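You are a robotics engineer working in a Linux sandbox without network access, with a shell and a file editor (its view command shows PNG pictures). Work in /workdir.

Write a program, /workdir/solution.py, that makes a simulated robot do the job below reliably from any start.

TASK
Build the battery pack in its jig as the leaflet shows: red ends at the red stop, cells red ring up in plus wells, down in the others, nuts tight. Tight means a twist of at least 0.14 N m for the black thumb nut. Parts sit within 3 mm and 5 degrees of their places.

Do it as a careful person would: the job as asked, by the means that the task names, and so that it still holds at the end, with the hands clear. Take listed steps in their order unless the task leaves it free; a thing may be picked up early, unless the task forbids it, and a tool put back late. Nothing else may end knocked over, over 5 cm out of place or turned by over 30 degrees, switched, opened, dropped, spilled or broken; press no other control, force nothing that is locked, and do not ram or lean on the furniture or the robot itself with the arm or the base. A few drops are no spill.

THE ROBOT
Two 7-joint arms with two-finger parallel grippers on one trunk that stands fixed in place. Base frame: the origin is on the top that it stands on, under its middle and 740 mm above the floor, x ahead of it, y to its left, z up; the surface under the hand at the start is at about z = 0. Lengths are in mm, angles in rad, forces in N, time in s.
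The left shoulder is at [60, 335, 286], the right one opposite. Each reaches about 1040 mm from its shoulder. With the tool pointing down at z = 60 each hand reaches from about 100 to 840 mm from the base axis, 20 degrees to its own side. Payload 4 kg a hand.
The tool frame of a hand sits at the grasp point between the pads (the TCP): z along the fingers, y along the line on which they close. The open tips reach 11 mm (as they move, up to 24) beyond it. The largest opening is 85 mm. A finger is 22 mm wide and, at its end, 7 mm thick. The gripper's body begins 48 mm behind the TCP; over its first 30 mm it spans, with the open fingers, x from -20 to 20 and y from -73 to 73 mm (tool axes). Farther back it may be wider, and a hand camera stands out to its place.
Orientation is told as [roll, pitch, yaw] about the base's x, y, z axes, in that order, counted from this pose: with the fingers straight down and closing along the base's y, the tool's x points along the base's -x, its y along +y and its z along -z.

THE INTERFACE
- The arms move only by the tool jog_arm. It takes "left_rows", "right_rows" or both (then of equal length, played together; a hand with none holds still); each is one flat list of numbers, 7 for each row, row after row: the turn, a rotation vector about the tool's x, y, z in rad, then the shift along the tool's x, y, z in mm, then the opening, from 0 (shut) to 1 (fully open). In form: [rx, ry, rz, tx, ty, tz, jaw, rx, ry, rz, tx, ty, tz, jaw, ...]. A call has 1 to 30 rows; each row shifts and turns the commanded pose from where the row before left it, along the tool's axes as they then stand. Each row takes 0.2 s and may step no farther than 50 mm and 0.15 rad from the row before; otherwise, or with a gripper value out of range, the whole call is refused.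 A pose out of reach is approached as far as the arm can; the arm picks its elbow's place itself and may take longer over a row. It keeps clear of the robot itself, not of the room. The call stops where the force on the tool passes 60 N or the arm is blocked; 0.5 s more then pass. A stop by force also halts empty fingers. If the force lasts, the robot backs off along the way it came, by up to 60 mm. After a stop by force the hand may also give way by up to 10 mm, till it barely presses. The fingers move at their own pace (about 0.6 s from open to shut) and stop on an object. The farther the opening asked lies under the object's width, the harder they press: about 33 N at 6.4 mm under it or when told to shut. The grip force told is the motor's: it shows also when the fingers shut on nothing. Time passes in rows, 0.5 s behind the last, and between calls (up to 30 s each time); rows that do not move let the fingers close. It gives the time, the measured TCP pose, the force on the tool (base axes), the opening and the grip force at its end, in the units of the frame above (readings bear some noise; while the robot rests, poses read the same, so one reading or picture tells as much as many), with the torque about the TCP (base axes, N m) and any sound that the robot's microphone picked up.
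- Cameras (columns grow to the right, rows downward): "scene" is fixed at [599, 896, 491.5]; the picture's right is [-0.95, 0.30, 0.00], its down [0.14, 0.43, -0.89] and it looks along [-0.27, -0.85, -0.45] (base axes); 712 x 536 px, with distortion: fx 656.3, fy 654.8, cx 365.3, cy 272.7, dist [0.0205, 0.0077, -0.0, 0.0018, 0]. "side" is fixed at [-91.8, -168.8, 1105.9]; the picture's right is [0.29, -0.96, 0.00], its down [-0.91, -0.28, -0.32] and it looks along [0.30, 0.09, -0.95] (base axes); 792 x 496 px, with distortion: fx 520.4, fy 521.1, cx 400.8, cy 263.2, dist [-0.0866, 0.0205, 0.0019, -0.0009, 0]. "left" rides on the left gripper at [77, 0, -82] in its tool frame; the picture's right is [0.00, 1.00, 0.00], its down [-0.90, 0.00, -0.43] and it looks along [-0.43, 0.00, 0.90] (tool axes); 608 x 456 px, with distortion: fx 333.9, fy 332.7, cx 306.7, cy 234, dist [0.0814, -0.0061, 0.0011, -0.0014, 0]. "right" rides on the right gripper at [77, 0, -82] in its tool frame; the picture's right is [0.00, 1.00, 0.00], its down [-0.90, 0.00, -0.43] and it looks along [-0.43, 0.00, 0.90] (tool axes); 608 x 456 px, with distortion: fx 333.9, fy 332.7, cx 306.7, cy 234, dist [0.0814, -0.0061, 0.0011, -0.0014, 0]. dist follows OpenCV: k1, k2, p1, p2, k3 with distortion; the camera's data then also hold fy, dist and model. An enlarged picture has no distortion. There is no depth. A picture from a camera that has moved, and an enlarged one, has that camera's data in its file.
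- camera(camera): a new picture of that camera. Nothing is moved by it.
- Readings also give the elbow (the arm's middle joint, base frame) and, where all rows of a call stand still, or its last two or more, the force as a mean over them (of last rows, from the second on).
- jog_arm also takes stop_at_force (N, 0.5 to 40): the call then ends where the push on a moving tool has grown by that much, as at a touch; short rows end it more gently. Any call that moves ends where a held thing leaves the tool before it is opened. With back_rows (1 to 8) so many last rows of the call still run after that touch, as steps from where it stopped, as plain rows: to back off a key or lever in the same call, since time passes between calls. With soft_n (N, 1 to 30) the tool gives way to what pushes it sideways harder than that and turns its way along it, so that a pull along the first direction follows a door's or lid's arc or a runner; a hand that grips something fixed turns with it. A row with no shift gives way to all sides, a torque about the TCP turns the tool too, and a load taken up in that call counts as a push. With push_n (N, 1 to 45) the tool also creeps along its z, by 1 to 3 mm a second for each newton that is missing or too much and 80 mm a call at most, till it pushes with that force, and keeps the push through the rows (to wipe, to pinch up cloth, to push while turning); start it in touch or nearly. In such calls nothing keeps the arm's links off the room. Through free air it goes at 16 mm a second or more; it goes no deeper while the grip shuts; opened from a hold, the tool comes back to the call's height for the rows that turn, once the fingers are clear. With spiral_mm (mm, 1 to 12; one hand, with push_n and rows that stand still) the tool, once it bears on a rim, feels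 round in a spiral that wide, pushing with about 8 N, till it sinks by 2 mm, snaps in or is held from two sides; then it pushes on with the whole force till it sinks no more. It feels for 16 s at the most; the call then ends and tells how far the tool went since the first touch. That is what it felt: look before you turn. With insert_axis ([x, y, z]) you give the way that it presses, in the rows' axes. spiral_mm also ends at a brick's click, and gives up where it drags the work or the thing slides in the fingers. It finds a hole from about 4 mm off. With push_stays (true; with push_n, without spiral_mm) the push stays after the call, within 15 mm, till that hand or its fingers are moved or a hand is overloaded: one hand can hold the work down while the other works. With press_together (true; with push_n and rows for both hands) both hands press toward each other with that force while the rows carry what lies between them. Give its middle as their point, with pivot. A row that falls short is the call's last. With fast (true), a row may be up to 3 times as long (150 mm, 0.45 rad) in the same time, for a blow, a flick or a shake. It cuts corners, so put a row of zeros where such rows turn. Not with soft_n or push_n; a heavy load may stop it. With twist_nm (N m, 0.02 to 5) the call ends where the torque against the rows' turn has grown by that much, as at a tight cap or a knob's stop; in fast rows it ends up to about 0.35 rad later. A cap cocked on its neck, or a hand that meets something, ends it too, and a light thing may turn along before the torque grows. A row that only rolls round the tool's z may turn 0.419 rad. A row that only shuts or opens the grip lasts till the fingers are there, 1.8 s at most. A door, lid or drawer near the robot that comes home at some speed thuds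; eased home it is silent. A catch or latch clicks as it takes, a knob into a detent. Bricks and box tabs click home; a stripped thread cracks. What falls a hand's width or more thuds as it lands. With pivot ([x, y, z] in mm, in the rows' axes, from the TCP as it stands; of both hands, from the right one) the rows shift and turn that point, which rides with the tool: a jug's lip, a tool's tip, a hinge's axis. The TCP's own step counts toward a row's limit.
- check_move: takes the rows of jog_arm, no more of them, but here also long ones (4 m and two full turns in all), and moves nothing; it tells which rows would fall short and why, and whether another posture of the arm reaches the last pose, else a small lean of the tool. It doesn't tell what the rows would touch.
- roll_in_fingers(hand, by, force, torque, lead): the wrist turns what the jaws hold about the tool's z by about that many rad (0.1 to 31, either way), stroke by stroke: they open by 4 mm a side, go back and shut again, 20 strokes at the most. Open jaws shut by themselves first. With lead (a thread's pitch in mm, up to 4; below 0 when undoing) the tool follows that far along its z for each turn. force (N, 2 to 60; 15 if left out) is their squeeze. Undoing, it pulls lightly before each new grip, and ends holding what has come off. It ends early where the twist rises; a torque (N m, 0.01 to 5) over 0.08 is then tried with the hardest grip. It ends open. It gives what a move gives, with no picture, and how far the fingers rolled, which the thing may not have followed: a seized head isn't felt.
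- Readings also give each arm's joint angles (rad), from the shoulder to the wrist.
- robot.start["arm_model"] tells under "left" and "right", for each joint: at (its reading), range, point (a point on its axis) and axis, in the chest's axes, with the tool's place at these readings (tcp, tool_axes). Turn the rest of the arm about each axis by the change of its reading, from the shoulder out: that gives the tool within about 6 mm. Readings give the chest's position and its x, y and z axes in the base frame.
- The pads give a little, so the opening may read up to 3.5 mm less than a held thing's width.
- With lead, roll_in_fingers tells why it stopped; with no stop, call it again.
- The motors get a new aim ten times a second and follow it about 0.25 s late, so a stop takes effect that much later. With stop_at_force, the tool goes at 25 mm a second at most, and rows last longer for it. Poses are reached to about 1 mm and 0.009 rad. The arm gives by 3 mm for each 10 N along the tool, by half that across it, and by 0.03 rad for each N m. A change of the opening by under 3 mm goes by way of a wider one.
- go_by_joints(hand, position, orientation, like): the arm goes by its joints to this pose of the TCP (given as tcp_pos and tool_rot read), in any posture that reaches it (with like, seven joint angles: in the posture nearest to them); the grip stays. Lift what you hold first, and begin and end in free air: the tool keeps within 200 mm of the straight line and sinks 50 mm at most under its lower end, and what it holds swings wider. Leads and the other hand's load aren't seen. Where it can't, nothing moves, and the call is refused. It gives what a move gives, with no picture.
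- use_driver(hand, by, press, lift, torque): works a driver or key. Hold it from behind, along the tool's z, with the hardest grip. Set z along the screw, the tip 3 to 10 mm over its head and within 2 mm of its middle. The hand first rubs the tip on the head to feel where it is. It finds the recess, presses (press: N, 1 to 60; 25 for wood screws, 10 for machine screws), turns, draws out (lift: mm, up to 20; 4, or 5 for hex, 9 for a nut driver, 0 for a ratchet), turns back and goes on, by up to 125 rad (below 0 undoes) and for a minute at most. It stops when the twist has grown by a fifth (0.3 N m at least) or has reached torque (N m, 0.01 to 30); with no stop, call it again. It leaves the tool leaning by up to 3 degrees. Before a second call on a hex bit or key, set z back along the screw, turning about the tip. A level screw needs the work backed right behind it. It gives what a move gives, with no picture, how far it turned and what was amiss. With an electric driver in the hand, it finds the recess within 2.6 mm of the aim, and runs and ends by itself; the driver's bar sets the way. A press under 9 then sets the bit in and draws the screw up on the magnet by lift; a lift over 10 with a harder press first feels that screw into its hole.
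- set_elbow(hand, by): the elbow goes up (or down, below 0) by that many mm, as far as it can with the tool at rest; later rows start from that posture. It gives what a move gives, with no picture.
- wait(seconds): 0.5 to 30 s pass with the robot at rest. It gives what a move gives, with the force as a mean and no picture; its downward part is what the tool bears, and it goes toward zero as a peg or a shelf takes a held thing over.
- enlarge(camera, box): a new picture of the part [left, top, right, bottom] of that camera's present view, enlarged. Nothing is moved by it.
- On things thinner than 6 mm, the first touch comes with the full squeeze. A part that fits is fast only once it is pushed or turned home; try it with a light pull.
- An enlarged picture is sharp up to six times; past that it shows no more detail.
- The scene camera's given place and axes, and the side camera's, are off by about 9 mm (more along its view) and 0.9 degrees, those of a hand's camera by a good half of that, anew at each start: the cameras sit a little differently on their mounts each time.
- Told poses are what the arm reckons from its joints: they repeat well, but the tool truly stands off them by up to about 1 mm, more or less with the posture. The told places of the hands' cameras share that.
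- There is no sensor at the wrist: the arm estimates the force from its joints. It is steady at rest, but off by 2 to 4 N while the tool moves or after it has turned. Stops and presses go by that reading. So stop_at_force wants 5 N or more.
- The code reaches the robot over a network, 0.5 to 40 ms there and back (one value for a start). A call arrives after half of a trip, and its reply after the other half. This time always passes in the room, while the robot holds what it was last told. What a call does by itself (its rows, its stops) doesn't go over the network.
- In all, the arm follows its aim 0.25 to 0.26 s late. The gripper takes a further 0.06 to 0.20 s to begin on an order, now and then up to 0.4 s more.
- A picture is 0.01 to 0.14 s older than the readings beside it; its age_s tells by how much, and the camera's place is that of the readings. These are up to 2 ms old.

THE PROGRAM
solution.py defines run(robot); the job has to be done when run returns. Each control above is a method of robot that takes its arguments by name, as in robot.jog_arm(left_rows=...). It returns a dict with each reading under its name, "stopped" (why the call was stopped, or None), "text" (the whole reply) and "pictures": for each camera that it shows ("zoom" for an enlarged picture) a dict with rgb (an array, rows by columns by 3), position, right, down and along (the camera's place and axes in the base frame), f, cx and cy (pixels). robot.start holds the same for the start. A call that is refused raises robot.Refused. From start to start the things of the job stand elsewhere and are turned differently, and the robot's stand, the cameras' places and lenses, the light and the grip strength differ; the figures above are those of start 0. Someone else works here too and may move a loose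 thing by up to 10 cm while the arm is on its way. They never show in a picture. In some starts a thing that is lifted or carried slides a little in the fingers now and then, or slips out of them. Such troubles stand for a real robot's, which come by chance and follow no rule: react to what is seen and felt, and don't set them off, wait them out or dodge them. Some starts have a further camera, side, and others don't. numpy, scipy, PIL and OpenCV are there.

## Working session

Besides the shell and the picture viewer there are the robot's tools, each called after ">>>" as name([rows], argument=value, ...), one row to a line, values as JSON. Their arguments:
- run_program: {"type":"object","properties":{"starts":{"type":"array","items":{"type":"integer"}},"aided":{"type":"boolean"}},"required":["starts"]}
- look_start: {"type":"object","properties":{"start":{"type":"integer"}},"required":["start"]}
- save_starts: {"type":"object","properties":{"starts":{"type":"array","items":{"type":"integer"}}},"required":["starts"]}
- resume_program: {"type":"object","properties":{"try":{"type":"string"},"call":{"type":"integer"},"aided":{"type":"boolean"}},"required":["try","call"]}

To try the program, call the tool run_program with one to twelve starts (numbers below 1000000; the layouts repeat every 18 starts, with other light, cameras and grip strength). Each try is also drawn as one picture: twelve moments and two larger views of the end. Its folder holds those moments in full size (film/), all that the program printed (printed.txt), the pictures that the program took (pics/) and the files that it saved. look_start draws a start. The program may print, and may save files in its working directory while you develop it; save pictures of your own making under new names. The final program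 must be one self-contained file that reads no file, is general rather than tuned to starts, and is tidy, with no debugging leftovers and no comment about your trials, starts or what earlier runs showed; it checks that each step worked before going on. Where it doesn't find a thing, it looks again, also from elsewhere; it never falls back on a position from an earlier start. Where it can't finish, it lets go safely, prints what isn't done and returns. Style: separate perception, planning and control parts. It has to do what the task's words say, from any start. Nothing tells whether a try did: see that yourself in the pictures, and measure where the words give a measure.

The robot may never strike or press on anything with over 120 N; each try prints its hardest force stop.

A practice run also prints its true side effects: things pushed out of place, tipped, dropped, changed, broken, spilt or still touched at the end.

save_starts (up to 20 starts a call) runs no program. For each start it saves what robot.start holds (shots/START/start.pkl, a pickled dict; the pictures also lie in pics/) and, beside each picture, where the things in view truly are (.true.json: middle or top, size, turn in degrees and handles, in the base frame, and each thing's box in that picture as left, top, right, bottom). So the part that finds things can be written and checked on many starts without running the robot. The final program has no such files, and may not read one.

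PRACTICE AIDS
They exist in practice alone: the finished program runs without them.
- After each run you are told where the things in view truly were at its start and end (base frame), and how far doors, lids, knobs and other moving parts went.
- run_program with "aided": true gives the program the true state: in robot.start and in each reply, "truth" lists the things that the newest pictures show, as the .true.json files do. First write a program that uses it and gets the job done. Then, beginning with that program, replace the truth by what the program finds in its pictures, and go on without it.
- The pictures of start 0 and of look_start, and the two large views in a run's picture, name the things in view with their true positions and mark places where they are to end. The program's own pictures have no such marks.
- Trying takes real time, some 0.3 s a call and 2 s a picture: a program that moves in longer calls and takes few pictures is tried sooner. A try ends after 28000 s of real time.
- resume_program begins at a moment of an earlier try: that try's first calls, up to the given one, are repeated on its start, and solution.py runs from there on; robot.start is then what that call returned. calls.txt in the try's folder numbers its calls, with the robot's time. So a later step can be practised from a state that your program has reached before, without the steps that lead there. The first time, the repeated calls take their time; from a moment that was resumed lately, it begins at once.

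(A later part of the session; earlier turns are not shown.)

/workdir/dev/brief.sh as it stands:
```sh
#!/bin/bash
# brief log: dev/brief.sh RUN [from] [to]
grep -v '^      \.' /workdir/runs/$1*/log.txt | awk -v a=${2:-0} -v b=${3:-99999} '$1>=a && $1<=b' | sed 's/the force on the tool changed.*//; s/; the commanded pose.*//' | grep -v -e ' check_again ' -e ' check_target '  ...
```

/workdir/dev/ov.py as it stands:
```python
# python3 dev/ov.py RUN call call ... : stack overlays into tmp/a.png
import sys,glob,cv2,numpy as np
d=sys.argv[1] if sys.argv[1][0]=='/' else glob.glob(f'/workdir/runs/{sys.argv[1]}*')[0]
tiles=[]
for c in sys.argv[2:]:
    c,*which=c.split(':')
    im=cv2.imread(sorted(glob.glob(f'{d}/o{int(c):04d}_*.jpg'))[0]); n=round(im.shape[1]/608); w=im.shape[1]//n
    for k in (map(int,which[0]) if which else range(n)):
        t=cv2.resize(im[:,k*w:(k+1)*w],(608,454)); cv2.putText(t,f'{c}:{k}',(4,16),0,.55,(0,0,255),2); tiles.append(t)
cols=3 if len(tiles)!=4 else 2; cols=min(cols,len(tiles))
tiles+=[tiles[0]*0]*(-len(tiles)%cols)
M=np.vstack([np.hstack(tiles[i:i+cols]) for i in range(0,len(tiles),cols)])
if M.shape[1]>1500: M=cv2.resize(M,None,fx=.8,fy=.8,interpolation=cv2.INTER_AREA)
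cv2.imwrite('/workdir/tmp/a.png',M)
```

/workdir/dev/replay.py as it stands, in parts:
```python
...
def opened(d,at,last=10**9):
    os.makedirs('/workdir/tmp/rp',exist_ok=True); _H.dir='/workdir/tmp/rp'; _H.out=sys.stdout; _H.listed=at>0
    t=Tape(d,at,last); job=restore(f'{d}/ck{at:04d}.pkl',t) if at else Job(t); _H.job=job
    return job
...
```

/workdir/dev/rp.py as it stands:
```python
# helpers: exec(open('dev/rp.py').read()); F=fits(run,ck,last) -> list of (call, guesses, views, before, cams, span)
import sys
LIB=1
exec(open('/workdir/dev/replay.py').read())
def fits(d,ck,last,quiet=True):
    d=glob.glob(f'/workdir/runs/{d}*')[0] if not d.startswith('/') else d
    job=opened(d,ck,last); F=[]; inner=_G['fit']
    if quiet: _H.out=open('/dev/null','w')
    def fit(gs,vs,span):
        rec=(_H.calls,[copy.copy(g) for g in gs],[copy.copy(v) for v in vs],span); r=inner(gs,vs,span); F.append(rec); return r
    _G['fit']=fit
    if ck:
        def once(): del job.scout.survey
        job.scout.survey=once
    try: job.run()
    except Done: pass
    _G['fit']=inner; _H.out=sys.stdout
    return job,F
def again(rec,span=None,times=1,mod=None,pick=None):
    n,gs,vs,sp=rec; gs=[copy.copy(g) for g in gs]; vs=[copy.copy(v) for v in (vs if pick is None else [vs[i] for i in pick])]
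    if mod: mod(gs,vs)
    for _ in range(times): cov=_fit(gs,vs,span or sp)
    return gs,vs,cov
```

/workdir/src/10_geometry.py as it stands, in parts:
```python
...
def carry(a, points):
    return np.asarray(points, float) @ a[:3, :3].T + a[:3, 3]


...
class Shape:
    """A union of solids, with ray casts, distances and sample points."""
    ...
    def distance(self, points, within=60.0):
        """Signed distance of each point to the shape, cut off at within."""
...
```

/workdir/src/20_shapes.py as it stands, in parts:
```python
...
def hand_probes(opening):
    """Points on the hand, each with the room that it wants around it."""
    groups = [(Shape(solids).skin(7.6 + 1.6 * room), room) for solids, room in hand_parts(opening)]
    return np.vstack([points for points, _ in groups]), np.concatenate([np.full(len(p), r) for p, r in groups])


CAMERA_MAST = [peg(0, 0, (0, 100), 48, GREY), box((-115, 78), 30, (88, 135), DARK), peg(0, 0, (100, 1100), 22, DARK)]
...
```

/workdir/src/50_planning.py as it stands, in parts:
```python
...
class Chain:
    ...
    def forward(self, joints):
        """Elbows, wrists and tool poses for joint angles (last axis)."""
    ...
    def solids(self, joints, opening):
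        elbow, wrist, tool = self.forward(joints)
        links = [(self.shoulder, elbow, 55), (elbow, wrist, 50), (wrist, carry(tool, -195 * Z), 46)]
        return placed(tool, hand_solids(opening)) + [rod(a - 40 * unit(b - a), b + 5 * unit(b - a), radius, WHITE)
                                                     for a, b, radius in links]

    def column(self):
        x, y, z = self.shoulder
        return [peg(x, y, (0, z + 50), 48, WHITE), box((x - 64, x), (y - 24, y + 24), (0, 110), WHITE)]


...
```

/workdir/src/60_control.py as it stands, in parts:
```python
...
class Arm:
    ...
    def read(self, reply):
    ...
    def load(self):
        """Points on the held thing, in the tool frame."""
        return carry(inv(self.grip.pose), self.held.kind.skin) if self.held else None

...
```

```bash
cd /workdir && python3 - <<'E'
import glob,os,re
d='runs/015_start0'
calls=[l.split() for l in open(d+'/calls.txt')]
prev=(0,0,os.path.getmtime(d+'/solution.py'))
for f in sorted(glob.glob(d+'/ck*.pkl')):
    n=int(f[-8:-4]); t=float(calls[n-1][1]); m=os.path.getmtime(f)
    pics=sum(c[3]=='enlarge' for c in calls[prev[0]:n])
    print(n,'sim %.0f real %.0f pics %d calls %d'%(t-prev[1],m-prev[2],pics,n-prev[0]),end=' | '); prev=(n,t,m)
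import collections
T=collections.Counter(); N=collections.Counter(); p=0
for c in calls: T[c[3]]+=float(c[1])-p; p=float(c[1]); N[c[3]]+=1
print(T,N)
E
nproc; ps aux --sort=-%cpu | head -5
```

```text
64 sim 101 real 143 pics 27 calls 64 | 81 sim 52 real 45 pics 4 calls 17 | 108 sim 29 real 34 pics 9 calls 27 | 124 sim 16 real 18 pics 4 calls 16 | 149 sim 37 real 38 pics 9 calls 25 | 165 sim 17 real 15 pics 4 calls 16 | 189 sim 24 real 32 pics 9 calls 24 | 205 sim 16 real 20 pics 4 calls 16 | 229 sim 24 real 30 pics 9 calls 24 | 245 sim 17 real 19 pics 4 calls 16 | 259 sim 20 real 25 pics 3 calls 14 | 284 sim 32 real 41 pics 9 calls 25 | 300 sim 18 real 18 pics 4 calls 16 | 318 sim 35 real 36 pics 3 calls 18 | 347 sim 49 real 53 pics 9 calls 29 | 363 sim 18 real 19 pics 4 calls 16 | 378 sim 28 real 35 pics 3 calls 15 | 405 sim 36 real 47 pics 9 calls 27 | 422 sim 19 real 22 pics 4 calls 17 | 450 sim 31 real 46 pics 9 calls 28 | 466 sim 18 real 16 pics 4 calls 16 | 492 sim 39 real 51 pics 9 calls 26 | 508 sim 18 real 16 pics 4 calls 16 | 543 sim 48 real 72 pics 15 calls 35 | 549 sim 12 real 17 pics 2 calls 6 | 555 sim 11 real 15 pics 2 calls 6 | 571 sim 16 real 24 pics 4 calls 16 | 601 sim 34 real 53 pics 12 calls 30 | 618 sim 26 real 22 pics 4 calls 17 | 640 sim 31 real 37 pics 7 calls 22 | 657 sim 22 real 25 pics 4 calls 17 | 679 sim 25 real 34 pics 7 calls 22 | 697 sim 27 real 22 pics 4 calls 18 | 724 sim 98 real 167 pics 9 calls 27 | 740 sim 16 real 21 pics 4 calls 16 | 768 sim 106 real 228 pics 9 calls 28 | 788 sim 125 real 175 pics 3 calls 20 | 812 sim 159 real 298 pics 4 calls 24 | Counter({'jog_arm': 481.80000000000115, 'go_by_joints': 477.49999999999926, 'roll_in_fingers': 366.70000000000005, 'wait': 158.89999999999992, 'enlarge': 8.699999999999516}) Counter({'jog_arm':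 307, 'enlarge': 250, 'wait': 158, 'go_by_joints': 114, 'roll_in_fingers': 7})
2
USER       PID %CPU %MEM    VSZ   RSS TTY      STAT START   TIME COMMAND
root         1  0.3  0.3  65752 13456 ?        S<Ll 04:32   0:54 /process_api --firecracker-init --addr 0.0.0.0:2024 --max-ws-buffer-size 32768 --block-local-connections --log-vsock-port 5002 --control-vsock-port 5001 --listen-vsock-port 2024 --tcp-readiness-only --auth-required
root      4175  0.3  0.0      0     0 ?        I    08:13   0:12 [kdamond.0]
root        43  0.0  0.0      0     0 ?        SN   04:32   0:02 [khugepaged]
```

```bash
cd /workdir && export OMP_NUM_THREADS=1 && cat > tmp/t1.py <<'E'
exec(open('dev/rp.py').read())
d='/workdir/runs/015_start2'; job=opened(d,707); R=job.crew.arms[1]; L=job.crew.arms[0]; plan=job.plan
f=open(d+'/calls.pkl','rb')
S={'mast%d'%i:Shape([s]) for i,s in enumerate(CAMERA_MAST)}; S['lcol']=Shape(L.chain.column()); S['rcol']=Shape(R.chain.column())
def gaps(j,op):
    el,wr,tool=R.chain.forward(np.array(j)); sh=R.chain.shoulder
    P={'hand':carry(tool,hand_probes(round(op))[0]),'upper':np.linspace(sh,el,20)[8:],'fore':np.linspace(el,wr,20),'wr':np.linspace(wr,carry(tool,-190*Z),8)}
    S['larm']=Shape(L.solids())
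    return ' '.join(f'{a}-{b}:{g:.0f}' for a,p in P.items() for b,s in S.items() if (g:=s.distance(p,300).min())<(60 if a=='hand' else 125))+f' tcp {tool[:3,3].round()} el {el.round()} wr {wr.round()}'
while True:
    n,name,k,r=pickle.load(f)
    if n>822: break
    if n>707 and name in('go_by_joints','jog_arm'):
        if isinstance(r,str):
            if n<716: print(n,'REF',gaps(k['like'],85))
            continue
        L.read(r); R.read(r)
        if n<740 or n>800 or R.short: print(n,name,'SHORT' if R.short else '',gaps(R.joints,R.opening),R.joints)
E
python3 tmp/t1.py
```

```text
708 go_by_joints  upper-rcol:117 tcp [360. -94. 177.] el [ 172. -238.  681.] wr [364. -83. 486.] [0.72 0.35 0.06 1.89 0.   0.94 0.62]
709 REF hand-lcol:5 hand-larm:25 upper-rcol:111 wr-lcol:123 wr-larm:116 tcp [128. 256. 169.] el [184.  -2. 519.] wr [280. 285. 437.]
710 go_by_joints  upper-rcol:108 tcp [295. 110. 175.] el [ 211. -117.  616.] wr [371. 114. 475.] [ 0.98  0.67  0.03  1.37 -0.22  1.27 -0.18]
711 REF hand-lcol:5 hand-larm:25 upper-rcol:111 wr-lcol:123 wr-larm:116 tcp [128. 256. 169.] el [184.  -2. 519.] wr [280. 285. 437.]
712 go_by_joints  upper-rcol:108 tcp [221. 195. 171.] el [201. -55. 571.] wr [334. 207. 459.] [ 1.11  0.82  0.04  1.11 -0.34  1.43 -0.57]
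713 REF hand-lcol:5 hand-larm:25 upper-rcol:111 wr-lcol:123 wr-larm:116 tcp [128. 256. 169.] el [184.  -2. 519.] wr [280. 285. 437.]
714 go_by_joints  hand-lcol:56 hand-larm:58 upper-rcol:109 tcp [177. 229. 170.] el [196. -28. 546.] wr [311. 248. 448.] [ 1.16  0.9   0.01  0.98 -0.39  1.51 -0.78]
715 REF hand-lcol:5 hand-larm:25 upper-rcol:111 wr-lcol:123 wr-larm:116 tcp [128. 256. 169.] el [184.  -2. 519.] wr [280. 285. 437.]
716 jog_arm  hand-lcol:44 hand-larm:49 upper-rcol:109 tcp [165. 237. 170.] el [193. -22. 540.] wr [303. 257. 446.] [ 1.18  0.92  0.01  0.95 -0.4   1.52 -0.83]
717 jog_arm  hand-lcol:30 hand-larm:40 upper-rcol:110 tcp [152. 244. 170.] el [190. -14. 532.] wr [296. 268. 443.] [ 1.2   0.95  0.01  0.91 -0.42  1.55 -0.88]
718 jog_arm  hand-lcol:18 hand-larm:32 upper-rcol:110 tcp [141. 250. 169.] el [186.  -8. 525.] wr [288. 277. 440.] [ 1.21  0.96  0.01  0.88 -0.43  1.58 -0.93]
719 jog_arm SHORT hand-lcol:9 hand-larm:28 upper-rcol:110 wr-larm:120 tcp [133. 254. 169.] el [185.  -4. 521.] wr [284. 282. 437.] [ 1.22  0.98  0.01  0.86 -0.45  1.58 -0.96]
720 go_by_joints  hand-lcol:9 hand-larm:28 upper-rcol:110 wr-larm:120 tcp [133. 255. 169.] el [185.  -4. 521.] wr [284. 282. 437.] [ 1.22  0.98  0.01  0.86 -0.45  1.58 -0.96]
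724 jog_arm SHORT hand-lcol:8 hand-larm:31 upper-rcol:111 wr-larm:120 tcp [132. 255. 161.] el [186.  -3. 519.] wr [284. 282. 429.] [ 1.22  0.98  0.    0.88 -0.45  1.56 -0.95]
725 go_by_joints  hand-lcol:8 hand-larm:31 upper-rcol:111 wr-larm:120 tcp [132. 254. 160.] el [186.  -3. 519.] wr [284. 282. 429.] [ 1.22  0.98  0.    0.88 -0.45  1.56 -0.95]
726 go_by_joints  hand-lcol:12 hand-larm:32 upper-rcol:109 tcp [129. 254. 170.] el [181. -23. 547.] wr [284. 254. 438.] [ 1.21  0.9   0.02  1.02 -0.51  1.44 -1.08]
730 jog_arm  hand-lcol:12 hand-larm:56 upper-rcol:111 tcp [129. 255.  83.] el [192.  -1. 512.] wr [284. 253. 351.] [ 1.2   1.    0.01  1.11 -0.52  1.27 -0.99]
733 jog_arm  hand-lcol:13 hand-larm:33 upper-rcol:109 tcp [130. 254. 155.] el [184. -21. 543.] wr [284. 252. 423.] [ 1.21  0.91  0.01  1.05 -0.5   1.4  -1.06]
734 go_by_joints  hand-lcol:12 hand-larm:32 upper-rcol:109 tcp [129. 255. 154.] el [184. -20. 542.] wr [284. 253. 423.] [ 1.21  0.92  0.01  1.05 -0.5   1.4  -1.06]
735 go_by_joints  upper-rcol:112 tcp [ 496. -140.  303.] el [ 249. -287.  659.] wr [ 547. -206.  601.] [ 0.25  0.48  0.01  1.28 -0.25  1.5  -0.52]
736 go_by_joints   tcp [ 313. -542.  400.] el [  69. -342.  706.] wr [ 312. -541.  710.] [-0.58  0.03  0.12  1.53 -0.    1.58  0.01]
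737 go_by_joints   tcp [ 313. -542.  400.] el [  69. -343.  706.] wr [ 313. -541.  710.] [-0.58  0.03  0.12  1.53 -0.    1.58  0.  ]
738 go_by_joints  upper-rcol:111 tcp [ 500. -137.  314.] el [ 261. -271.  651.] wr [ 560. -181.  614.] [ 0.31  0.52  0.04  1.17 -0.21  1.6  -0.48]
747 jog_arm SHORT hand-lcol:9 hand-larm:26 upper-rcol:111 wr-larm:120 tcp [134. 254. 170.] el [194.  -3. 514.] wr [285. 289. 438.] [ 1.2   1.   -0.07  0.82 -0.38  1.61 -0.97]
790 jog_arm SHORT hand-lcol:9 hand-larm:26 upper-rcol:111 wr-larm:119 tcp [133. 254. 170.] el [195.  -2. 512.] wr [285. 290. 437.] [ 1.2   1.   -0.07  0.81 -0.38  1.62 -0.97]
801 jog_arm SHORT hand-lcol:8 hand-larm:25 upper-rcol:114 wr-larm:119 tcp [132. 254. 170.] el [270. -21. 480.] wr [284. 290. 437.] [ 0.99  1.1  -0.75  0.8   0.16  1.59 -1.24]
802 go_by_joints  hand-lcol:8 hand-larm:25 upper-rcol:114 wr-larm:119 tcp [132. 254. 170.] el [270. -21. 480.] wr [284. 290. 437.] [ 0.99  1.1  -0.75  0.8   0.16  1.59 -1.24]
803 go_by_joints  upper-rcol:110 tcp [ 501. -136.  300.] el [ 284. -306.  641.] wr [ 555. -151.  604.] [ 0.13  0.57 -0.4   1.16  0.09  1.58 -0.62]
804 go_by_joints   tcp [ 313. -543.  400.] el [  69. -344.  706.] wr [ 312. -543.  709.] [-0.67  0.04  0.04  1.52 -0.    1.58  0.01]
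805 go_by_joints   tcp [ 313. -542.  400.] el [  69. -344.  706.] wr [ 313. -543.  709.] [-0.67  0.04  0.04  1.52 -0.    1.58  0.01]
806 go_by_joints  upper-rcol:114 tcp [ 487. -135.  300.] el [ 227. -293.  671.] wr [ 522. -213.  598.] [ 0.25  0.42  0.01  1.39 -0.28  1.39 -0.62]
807 go_by_joints  hand-lcol:25 hand-larm:36 upper-rcol:108 tcp [129. 252. 169.] el [182. -55. 580.] wr [277. 208. 437.] [ 1.17  0.8  -0.03  1.25 -0.54  1.2  -1.25]
811 jog_arm  hand-lcol:24 upper-rcol:109 tcp [129. 253.  84.] el [198. -27. 543.] wr [278. 210. 352.] [ 1.16  0.92 -0.05  1.31 -0.56  1.05 -1.15]
814 jog_arm  hand-lcol:24 upper-rcol:109 tcp [128. 252.  82.] el [198. -26. 543.] wr [276. 210. 351.] [ 1.16  0.92 -0.05  1.32 -0.56  1.04 -1.15]
815 jog_arm  hand-lcol:25 upper-rcol:110 tcp [129. 252.  53.] el [204. -17. 528.] wr [277. 208. 322.] [ 1.16  0.96 -0.06  1.33 -0.57  0.99 -1.12]
816 jog_arm  hand-lcol:25 upper-rcol:111 tcp [128. 251.  28.] el [210.  -9. 514.] wr [277. 208. 296.] [ 1.15  1.   -0.07  1.34 -0.58  0.95 -1.09]
817 jog_arm  hand-lcol:29 upper-rcol:111 tcp [128. 251.  28.] el [210.  -9. 514.] wr [277. 208. 296.] [ 1.15  1.   -0.07  1.34 -0.58  0.95 -1.1 ]
818 jog_arm  hand-lcol:29 upper-rcol:110 tcp [129. 252.  53.] el [204. -17. 528.] wr [276. 208. 322.] [ 1.16  0.96 -0.06  1.33 -0.57  0.99 -1.12]
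819 jog_arm  hand-lcol:29 upper-rcol:109 tcp [130. 253.  85.] el [200. -28. 544.] wr [278. 208. 352.] [ 1.15  0.91 -0.06  1.32 -0.56  1.04 -1.16]
820 jog_arm  hand-lcol:29 hand-larm:35 upper-rcol:108 tcp [127. 251. 168.] el [180. -54. 580.] wr [276. 208. 436.] [ 1.18  0.8  -0.02  1.25 -0.55  1.21 -1.25]
```

```bash
cd /workdir && W=220 dev/brief.sh 015_start0 450 601 | head -70; python3 dev/ov.py 015_start0 482 549 555 559 562 571 $(ls runs/015_start0 | grep -E '^o05(8|9).*sight_slot' | tail -1 | cut -c2-5):12
```

```text
 450    619       fit sup 0.92/557 [ 1.1  0.4 -0.1  2.9  2.6  2.5] sup 0.88/336 [ 0.2 -0.1  0.4 -1.5  0.5  7.7] cam [-0.4  0.4  0.6  2.9  0.5  2.5]
 450    619       -> [-0.4  0.8  0.2 -2.2  4.2 -5.2] 
 450    619  pick cell link@[458.7 414.7   6.2]^0 left[459. 415.  31.]/0 op34
 454    624      fit sup 0.84/185 [-0.2 -0.1  0.1 -0.2 -0.1 -1.2] cam [ 0.   0.  -0.1  0.1 -0.   0. ]
 454    624      -> cell link@[458.2 413.9   6.3]^0
 457    627      fit sup 0.83/377 [ 0.   0.   0.1 -1.1 -0.5  1.3] cam [ 0.1  0.  -0.1  0.3 -0.1  0.1]
 457    627      -> cell link@[458.  413.8   6.3]^0
 461    632      shut 12.0 of 12.0
 466    636      fit sup 0.80/82 [ -0.3   0.   -0.1  34.1 -63.8  -0.6] cam [ 0. -0.  0. -0. -0.  0.]
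 466    636  insert left[359. -62. 114.]/4 op20 link 1
 471    649      fit sup 0.79/85 [ 0.4 -0.3  0.1 21.5  0.9 -0.3] cam [-0.  0.  0. -0.  0.  0.]
 477    652      fit sup 0.79/162 [-0.   0.1 -0.1  2.8  0.7  1.4] sup 0.93/876 [-0.1  0.1 -0.   1.3  0.8 -0.1] cam [ 0.5  0.3  0.5 -0.8 -0.1  1.4]
 482    656      fit sup 0.78/144 [-0.1 -0.   0.  -1.5  1.6  5.6] sup 0.89/784 [-0.1  0.1  0.   0.8  0.7 -0. ] cam [ 0.3 -0.1  0.2  0.4 -0.   0.7]
 482    656      -> None 10s
 484    670      height over seat 0.2 [0.2 0.2 1.6]
 492    676       fit sup 0.87/53 [ 0.1 -1.1 -0.3 -2.7 28.2  4.8] sup 0.81/703 [ 0.1 -0.1  0.4  1.9  2.2 -0.4] cam [ 0.7 -0.4  2.  -2.3 -4.2  1.6]
 492    676       -> [  1.   -0.   -0.1 -28.   -1.6   5.1] 
 492    676  pick cell link@[328.5 412.1   6.1]^0 left[329. 412.  31.]/0 op34
 496    682      fit sup 0.82/181 [ 0.8 -0.4 -0.  -0.4  0.2  0.1] cam [-0.   0.   0.   0.1 -0.  -0. ]
 496    682      -> cell link@[327.6 412.1   2.2]^3
 499    685      fit sup 0.86/399 [ 0.1 -0.1 -0.   0.9 -0.5  0.8] cam [ 0.1  0.  -0.  -0.3 -0.  -0. ]
 499    685      -> cell link@[328.3 411.7   6.2]^0
 503    689      shut 12.0 of 12.0
 508    694      fit sup 0.84/81 [  1.1  -0.1  -0.1 -23.4 -35.1  -1.3] cam [-0. -0.  0. -0.  0.  0.]
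 508    694  insert left[360. -11. 114.]/2 op20 link 2
 512    700      fit sup 0.84/82 [0.3 0.3 0.4 1.  4.2 4.6] cam [-0. -0. -0. -0.  0.  0.]
 518    703      fit sup 0.79/145 [-0.  -0.  -0.  -0.4  0.2  0.5] sup 0.91/862 [-0.1  0.1 -0.1  1.6  1.2 -0.1] cam [ 0.2  0.3  0.4 -0.3 -0.9  1.6]
 523    708      fit sup 0.75/127 [-0.1 -0.1  0.  -4.9 -0.8  5.3] sup 0.87/788 [-0.1  0.1  0.   0.9  1.8 -0. ] cam [-0.2  0.2  0.5 -0.4 -1.6  0.9]
 523    708      -> None 10s
 528    720      fit sup 0.79/131 [ 0.1 -0.   0.  -2.3  4.  -8.5] sup 0.87/789 [-0.1  0.1 -0.   0.8  1.4  0. ] cam [ 0.2  0.3  0.4 -0.7 -0.5  1.2]
 533    724      fit sup 0.74/120 [-0.  -0.1 -0.  -7.4 -1.8  3.6] sup 0.85/772 [-0.1  0.   0.   0.5  1.   0. ] cam [ 0.3  0.2  0.2 -0.3  0.2  1.1]
 533    724      -> None 9s
 535    736      height over seat 0.3 [-0.3 -0.5  2.1]
 543    742       fit sup 0.85/63 [-0.4  0.1 -1.1 -8.7  9.4  8.1] sup 0.83/802 [ 0.1  0.7  0.7  1.2  3.1 -1.2] cam [ 0.  -0.6  2.4 -3.3 -5.   0.3]
 543    742       -> [ 0.6 -0.5 -0.7 -8.6 -8.3  9.2] 
 543    742  pick cell link@[205.8 372.1  11.4]^16 right[200. 372.  38.]/1 op34
 549    753      fit sup 0.97/120 [-1.5  0.5 -3.4 25.7 65.8 12.7] cam [ 0. -0.  0. -0. -0. -0.]
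 549    753      -> cell link@[203.9 373.1   3.9]^10
 549    753  SETBACK the cell link has to be taken in another way | renewed < pick < fetch
 549    753  pick cell link@[203.9 373.1   3.9]^10 left[207. 374.  32.]/20 op34
 555    764      fit sup 0.78/157 [ 1.4 -0.1  2.4 13.  31.1  7.1] cam [-0.  0. -0.  0. -0. -0.]
 555    764      -> cell link@[205.3 371.6   9.3]^12
 555    764  SETBACK the cell link has to be taken in another way | renewed < pick < fetch
 555    764  pick cell link@[205.3 371.6   9.3]^12 left[207. 372.  37.]/18 op34
 559    769      fit sup 0.78/176 [  0.5  -0.4   1.  -33.3  39.6  -1.3] cam [-0.  0. -0.  0. -0. -0.]
 559    769      -> cell link@[205.7 371.5   9.7]^13
 562    771      fit sup 0.81/377 [-0.3 -0.  -0.  -1.3 22.9 -0.6] cam [ 0.   0.  -0.  -0.  -0.1  0.1]
 562    771      -> cell link@[205.5 371.4   9.7]^12
 566    776      shut 12.0 of 12.0
 571    781      fit sup 0.85/111 [-1.1 -0.1 -0.5 -3.1 15.  -7.4] cam [ 0.  0.  0.  0. -0.  0.]
 571    781  insert left[360.  47. 117.]/29 op20 link 3
 575    790      fit sup 0.79/110 [  0.3   2.7   0.9 -26.4  -4.    1. ] cam [-0. -0. -0. -0.  0. -0.]
 581    793      fit sup 0.81/204 [-0.1 -1.2  0.  36.1 -4.4 -2.4] sup 0.82/888 [-0.   0.3  0.3 -1.5  1.4 -2.6] cam [-0.2 -0.4  0.2 -2.6 -1.5 -1. ]
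 586    797      fit sup 0.81/192 [-0.  -0.   0.  -0.5  1.2 -0.7] sup 0.82/857 [-0.1 -0.1 -0.  -0.7  0.8 -0.1] cam [-0.4  0.3  0.5 -1.7 -1.8  0.1]
 591    802      fit sup 0.81/191 [ 0.   0.3 -0.  -8.1 -0.3  2.1] sup 0.80/817 [-0.1  0.1  0.2 -1.   1.7 -0.7] cam [-0.2  0.3  0.3 -2.1 -0.2 -1.5]
 593    808      height over seat 0.2 [ 0.2  0.7 -0.2]
 601    814       fit sup 0.91/86 [-0.   0.2  0.1 -1.1  0.5 -0.7] sup 0.78/666 [-0.1  0.1  0.   0.4  0.6 -0.3] cam [ 0.3  0.4  0.5 -1.7  0.2  0. ]
 601    814       -> [ 0.4  0.3 -0.3 -2.2 -1.5 -6.5] 
 601    814  pick balance board@[ 291.9 -299.2   20.9]^3 left[ 291. -299.   38.]/3 op54
```

View /workdir/tmp/a.png

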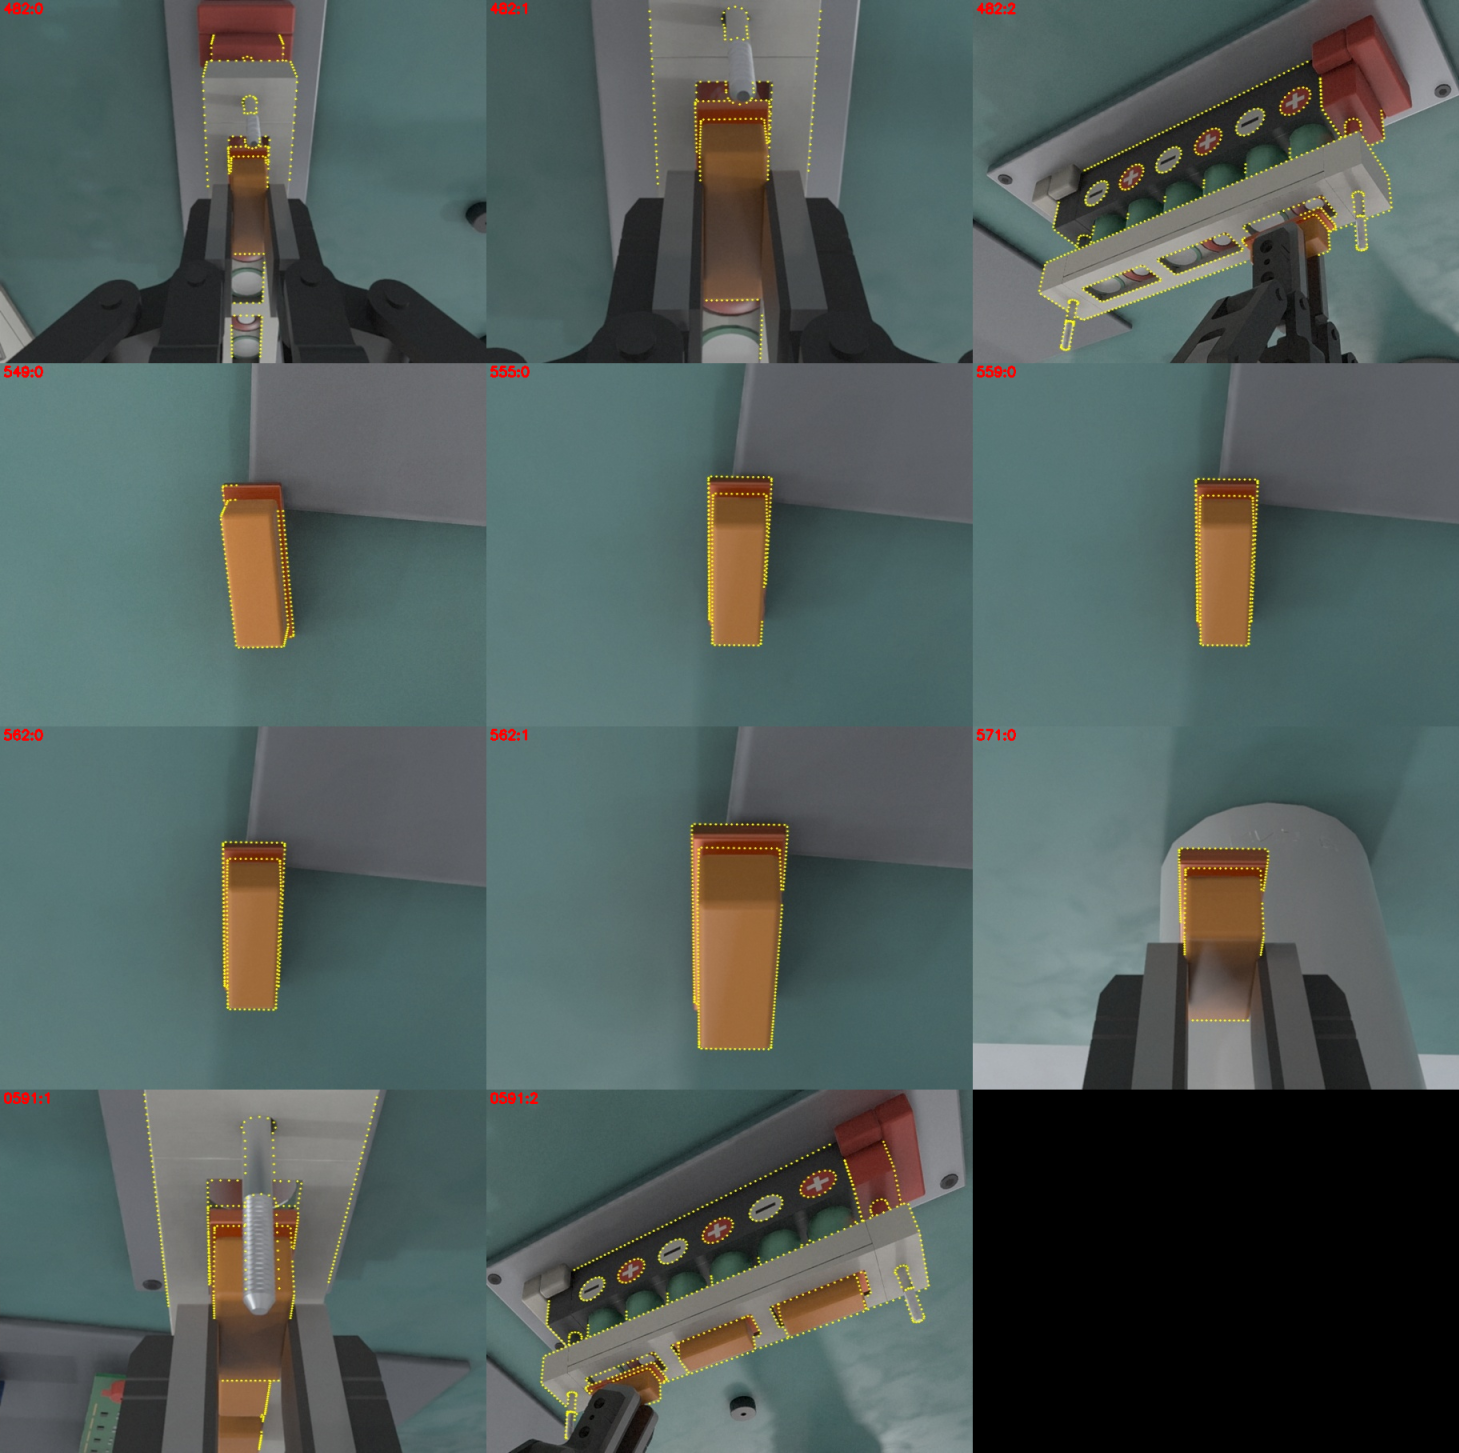

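```bash
cd /workdir && awk '$1>=724 && $1<=736 || $1=="."' runs/015_start2/log.txt | grep -n -A12 '^ 724' | tail -22 | cut -c1-200; grep -h 'present' runs/015_start*/log.txt | awk '{print $3,$4}' | sort | uniq -c;  grep -h 'present' runs/015_start*/log.txt | sort -t']' -k2.7 | cut -c9- | head -20; python3 dev/ov.py 015_start2 729 732 $(ls runs/015_start2 | grep -E '^o08(5|6).*sight_slot' | tail -1 | cut -c2-5) 881 889
```

```text
215: 724   1038     ! jog_arm None {'right hand out of reach, approached as far as the arm can': "row 1 (row 1: the arm would meet the robot's body; short by 19.0 mm and 0.0 rad)"}
216: 724   1038  SETBACK the right arm fell short | move < pick < fetch
217: 724   1038  pick thumb nut@[120.9 254.1   5.4]^0 right[129. 254.  29.]/30 op42
218- 726   1042   check_target right thumb nut@[120.9 254.1   5.4]^0
219-      . thumb nut [121. 254.   5.] 0 sc 0.57 1 2.07
220-      . thumb nut [123. 255.  10.] 90 sc 0.63 1 0.88
221-      . thumb nut [121. 254.   5.] 0 sc 0.49 1 2.0
222- 729   1044      fit sup 0.77/81 [  1.4  -0.   -0.   -0.1  -0.1 -57.9] cam [-0.   0.   0.   0.   0.1  0. ]
223- 729   1044      -> thumb nut@[121.2 254.    5.4]^0
224- 730   1045   check_again right thumb nut@[121.2 254.    5.4]^0 
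225- 732   1046      -> thumb nut@[121.2 254.    5.4]^0
226- 732   1046  SETBACK the thumb nut has moved | check_again < pick < fetch
227- 736   1055  pick thumb nut@[121.2 254.    5.4]^0 right[129. 256.  29.]/30 op42
228-      . thumb nut [121. 254.   5.] 0 sc 0.7 1 2.32
229-      . thumb nut [123. 254.  10.] 90 sc 0.75 1 0.95
      1 cell [416.
      1 cell [425.
      1 cell [467.
      8 thumb nut
present thumb nut [141. 177.   5.] 1.0 0.44
present thumb nut [121. 254.   5.] 1.0 0.51
present thumb nut [179. 251.   5.] 1.0 0.54
present thumb nut [121. 254.   5.] 1.0 0.61
present thumb nut [179. 251.   5.] 1.0 0.65
present thumb nut [141. 177.   5.] 1.0 0.75
present thumb nut [141. 177.   5.] 1.0 0.78
present cell [425. 343.  40.] 1.0 0.79
present thumb nut [141. 177.   5.] 1.0 0.79
present cell [467. 266.  41.] 0.92 0.77
present cell [416. 290.  41.] 0.99 0.79Traceback (most recent call last):
  File "/workdir/dev/ov.py", line 7, in <module>
    im=cv2.imread(sorted(glob.glob(f'{d}/o{int(c):04d}_*.jpg'))[0]); n=round(im.shape[1]/608); w=im.shape[1]//n
                  ~~~~~~~~~~~~~~~~~~~~~~~~~~~~~~~~~~~~~~~~~~~~~^^^
IndexError: list index out of range
```

View /workdir/tmp/a.png

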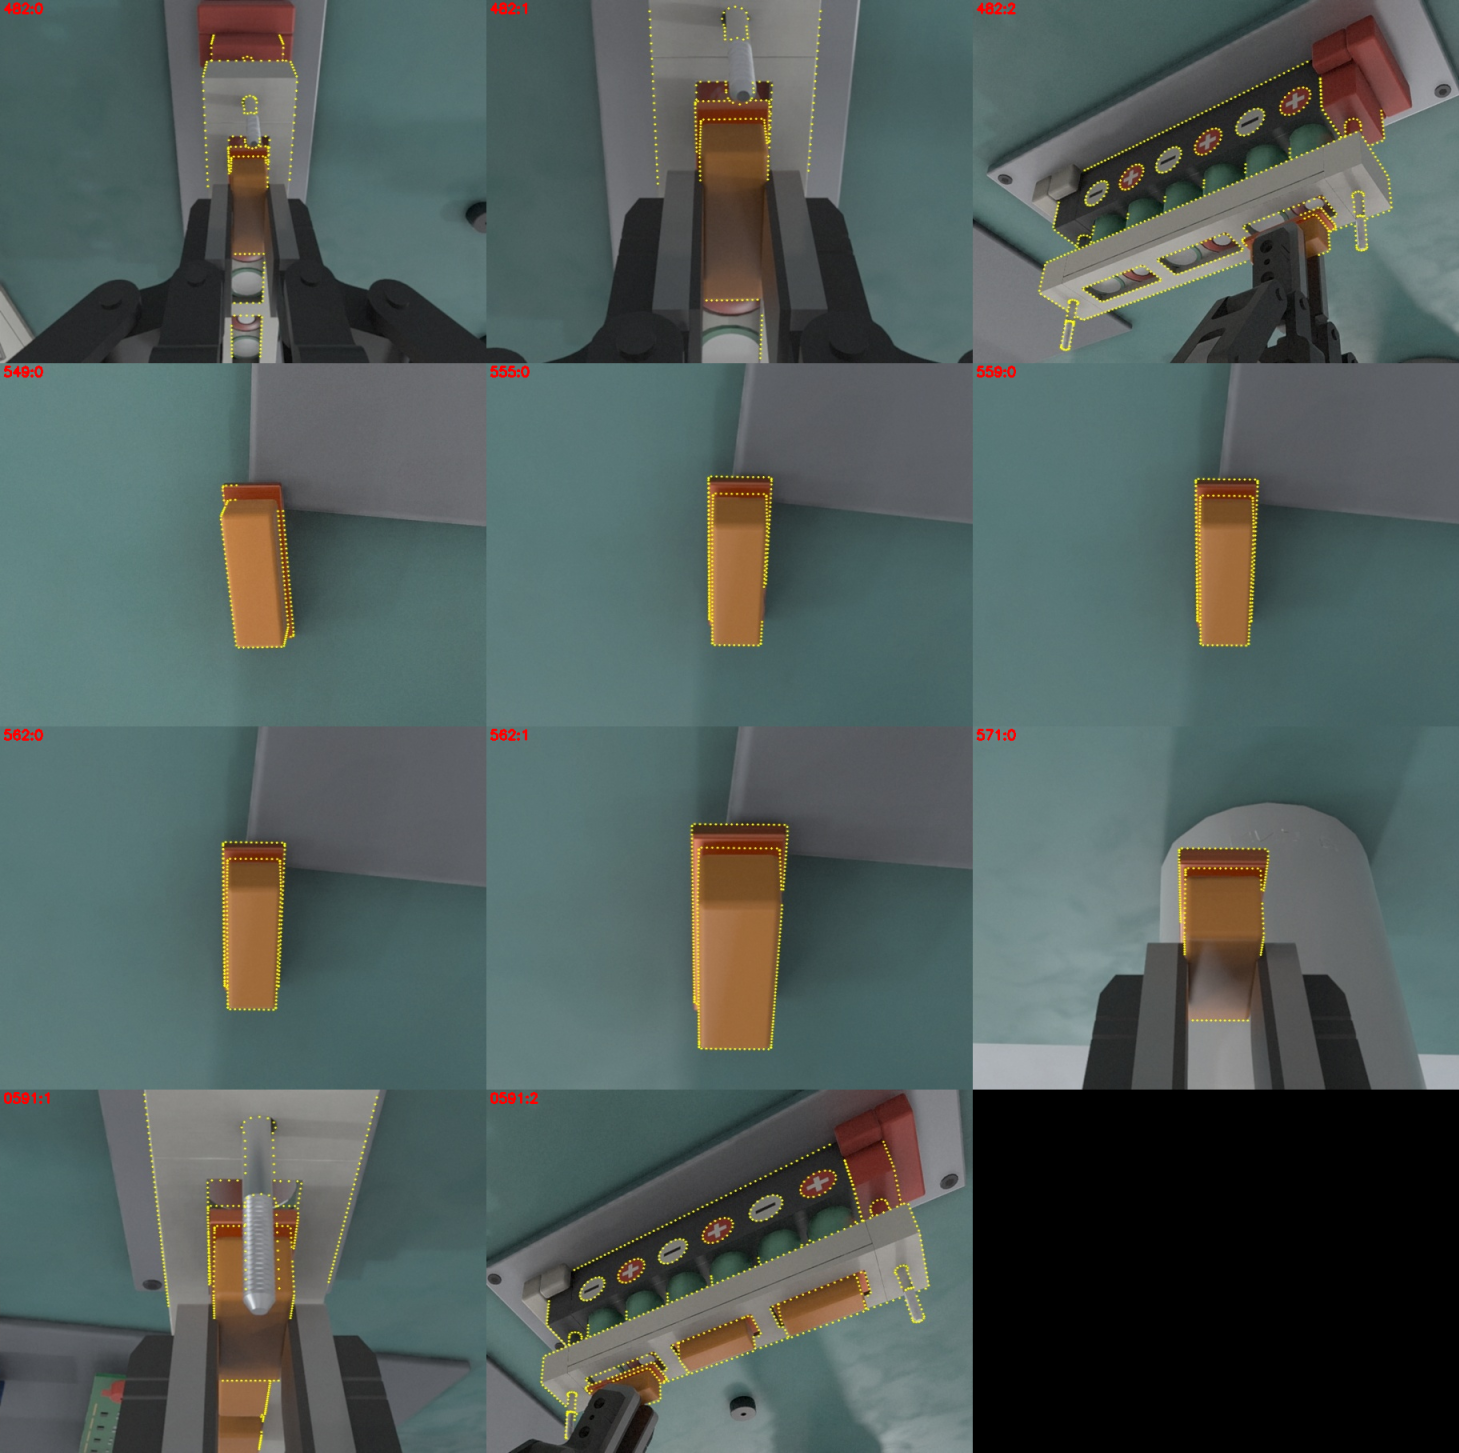

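```bash
cd /workdir && ls runs/015_start2 | grep -E '^o0(8[5-9]|9)' | tr '\n' ' '; python3 dev/ov.py 015_start2 729 $(ls runs/015_start2 | grep -E '^o08(5|6).*sight_slot' | tail -1 | cut -c2-5) 881 889 901 908 && echo drawn
```

```text
o0854_check_grip.jpg o0858_check_grip.jpg o0864_sight_slot.jpg o0869_sight_slot.jpg o0881_sight_seat.jpg o0885_sight_seat.jpg o0889_sight_nut.jpg o0901_sight_seat.jpg o0904_sight_seat.jpg o0908_sight_nut.jpg o0920_sight_seat.jpg o0923_sight_seat.jpg o0929_sight_seat.jpg o0932_sight_seat.jpg o0936_sight_nut.jpg o0947_sight_seat.jpg o0950_sight_seat.jpg o0953_sight_nut.jpg o0963_sight_seat.jpg o0966_sight_seat.jpg o0969_sight_seat.jpg o0973_sight_nut.jpg o0984_sight_seat.jpg o0987_sight_seat.jpg o0990_sight_seat.jpg o0993_sight_nut.jpg drawn
```

View /workdir/tmp/a.png

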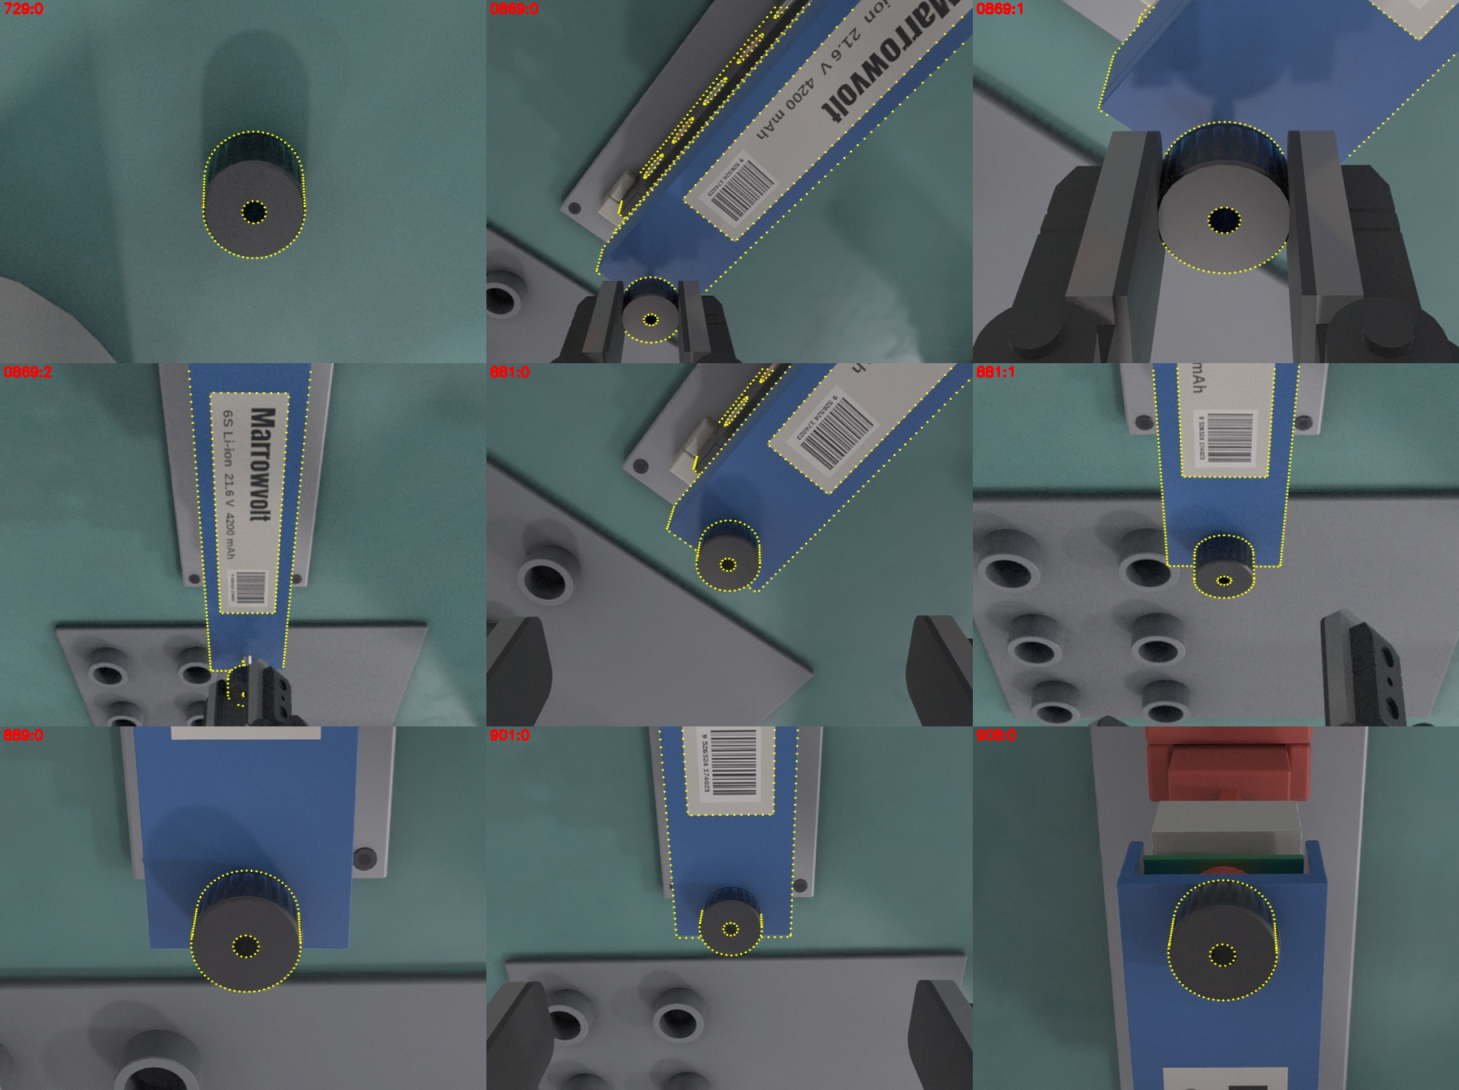

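```bash
cd /workdir && W=170 dev/brief.sh 015_start2 901 | grep -v 'fit sup'; python3 - <<'E'
import pickle
f=open('/workdir/runs/015_start2/calls.pkl','rb')
while True:
    try: n,name,k,r=pickle.load(f)
    except EOFError: break
    if name=='roll_in_fingers': print(n,k['by'],k['torque'],r['fingers rolled'],r[k['hand']+'_tcp_pos'],r[k['hand']+'_joint angles'][6],r[k['hand']+'_gripper_width'],r['stopped'])
    if n==894: print(r['text'])
E
```

```text
 901   1402       -> [ -0.5   0.5  -1.9  -4.2 -13.3  -1.2] 
 901   1402     -> 23.177999999999997 
 901   1402  tighten the nut at the red end
 904   1406       -> [ -1.2  -0.3  -2.1  -4.9 -18.4  -0.4] 
 906   1408   sight_nut left thumb nut@[359.7 -95.6 113.8]^0
 908   1409      -> [359.8 -92.5 109.4] 
 912   1473     ! roll_in_fingers None {'fingers rolled': 15.359}
 913   1513     ! roll_in_fingers the twist at the wrist rose to the torque asked for {'fingers rolled': 4.66}
 920   1520       -> [ -1.9   0.7  -3.8  -8.2 -11.2   3.9] 
 923   1526       -> [ -0.2   0.6  -0.6  41.3 -11.1   3.9] 
 923   1526     -> 20.019 
 923   1526  tighten the nut at the white end
 929   1539       -> [ 0.7  0.5 -2.8 -1.2 -0.2  2.7] 
 932   1546       -> [ -0.4   0.2  -0.6 -75.4  -7.1   1.2] 
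 934   1552   sight_nut right thumb nut@[359.6  72.4 115.2]^0
 936   1552      -> [360.5  73.2 108.8] 
 940   1570     ! roll_in_fingers the twist at the wrist rose to the torque asked for {'fingers rolled': 0.785}
 947   1576       -> [  0.5   0.3  -2.5 -22.2  10.1   4.8] 
 947   1576     -> 0.785 3s
 947   1576  tighten the nut at the red end
 950   1580       -> [ 0.1  0.5 -1.8 -9.6 26.1  4. ] 
 951   1581   sight_nut right thumb nut@[359.7 -95.6 114.1]^0
 953   1582      -> [359.7 -94.8 108.7] 
 957   1601     ! roll_in_fingers the twist at the wrist rose to the torque asked for {'fingers rolled': 0.96}
 963   1606       -> [  0.1   0.4  -1.7 -21.   20.2  -4.1] 
 963   1606     -> 0.96 
 963   1606  tighten the nut at the white end
 966   1609       -> [  0.9   0.3  -3.2 -27.7  12.3  -3.5] 
 969   1615       -> [ -0.4   0.4  -0.8 -64.5  -2.8  -7. ] 
 971   1621   sight_nut right thumb nut@[359.6  72.4 115.1]^0
 973   1622      -> [360.   73.1 108.7] 
 977   1639     ! roll_in_fingers the twist at the wrist rose to the torque asked for {'fingers rolled': 0.663}
 984   1646       -> [  0.6   0.3  -2.8 -26.    3.2   1.9] 
 987   1652       -> [ -0.4   1.2  -1.8 -49.6  -4.2   0.3] 
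 987   1652     -> 0.663 3s
 987   1652  tighten the nut at the red end
 990   1657       -> [ 0.2  0.5 -1.8 -0.4 11.6  2.4] 
 991   1658   sight_nut right thumb nut@[359.7 -95.6 114.1]^0
 993   1659      -> [359.6 -95.  108.9] 
 997   1674     ! roll_in_fingers the twist at the wrist rose to the torque asked for {'fingers rolled': 0.035}
1004   1680       -> [  0.1   0.4  -1.6 -15.8  16.6   2.2] 
1004   1680     -> 0.035 
1006   1686  END [] cpu 180
699 15.0 0.06 14.992 [358.9, -94.6, 138.9] -1.468 28.8 None
873 15.0 0.06 14.992 [361.1, 73.8, 138.0] 2.054 28.8 None
893 30.0 0.2 15.533 [360.6, 74.1, 136.5] 3.021 29.9 None
894 30.0 0.2 7.645 [360.4, 74.2, 135.0] 1.019 28.8 the twist at the wrist rose to the torque asked for
clock: 1394.7
left_tcp_pos: [360.4, 74.2, 135.0]
left_tool_rot: [-0.002, 0.01, 1.056]
left_force: [0.5, -1.6, 0.2]
left_mean force: [0.29, -1.71, 0.28]
left_moment: [0.25, 0.02, -0.13]
left_gripper_width: 28.8
left_gripper_force: 0.0
left_joint angles: [0.258, 0.506, -0.607, 1.925, 0.375, 0.82, 1.019]
left_elbow: [256.0, 285.1, 655.9]
right_tcp_pos: [312.8, -541.7, 399.8]
right_tool_rot: [-0.001, 0.003, 2.442]
right_force: [0.1, 1.1, -1.5]
right_mean force: [-0.28, 1.06, -1.17]
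right_moment: [-0.3, 0.21, -0.12]
right_gripper_width: 85.1
right_gripper_force: 0.0
right_joint angles: [-0.464, 0.028, 0.248, 1.534, -0.009, 1.578, 0.012]
right_elbow: [70.2, -341.0, 706.0]
chest position: [0.1, 0.0, 285.8]
chest axes: [[1.0, 0.0, 0.0], [0.0, 1.0, 0.0], [0.0, 0.0, 1.0]]
fingers rolled: 7.645
strokes: 5
stopped: the twist at the wrist rose to the torque asked for
912 30.0 0.2 15.359 [359.1, -94.2, 134.5] 2.817 30.8 None
913 30.0 0.2 4.66 [360.2, -93.6, 135.0] 0.955 30.8 the twist at the wrist rose to the torque asked for
940 30.0 0.2 0.785 [360.5, 73.3, 134.5] 0.824 30.8 the twist at the wrist rose to the torque asked for
957 30.0 0.2 0.96 [360.3, -93.5, 135.3] 0.798 29.9 the twist at the wrist rose to the torque asked for
977 30.0 0.2 0.663 [359.6, 73.2, 135.4] 0.815 30.8 the twist at the wrist rose to the torque asked for
997 30.0 0.2 0.035 [358.9, -95.2, 135.7] 0.754 28.8 the twist at the wrist rose to the torque asked for
```

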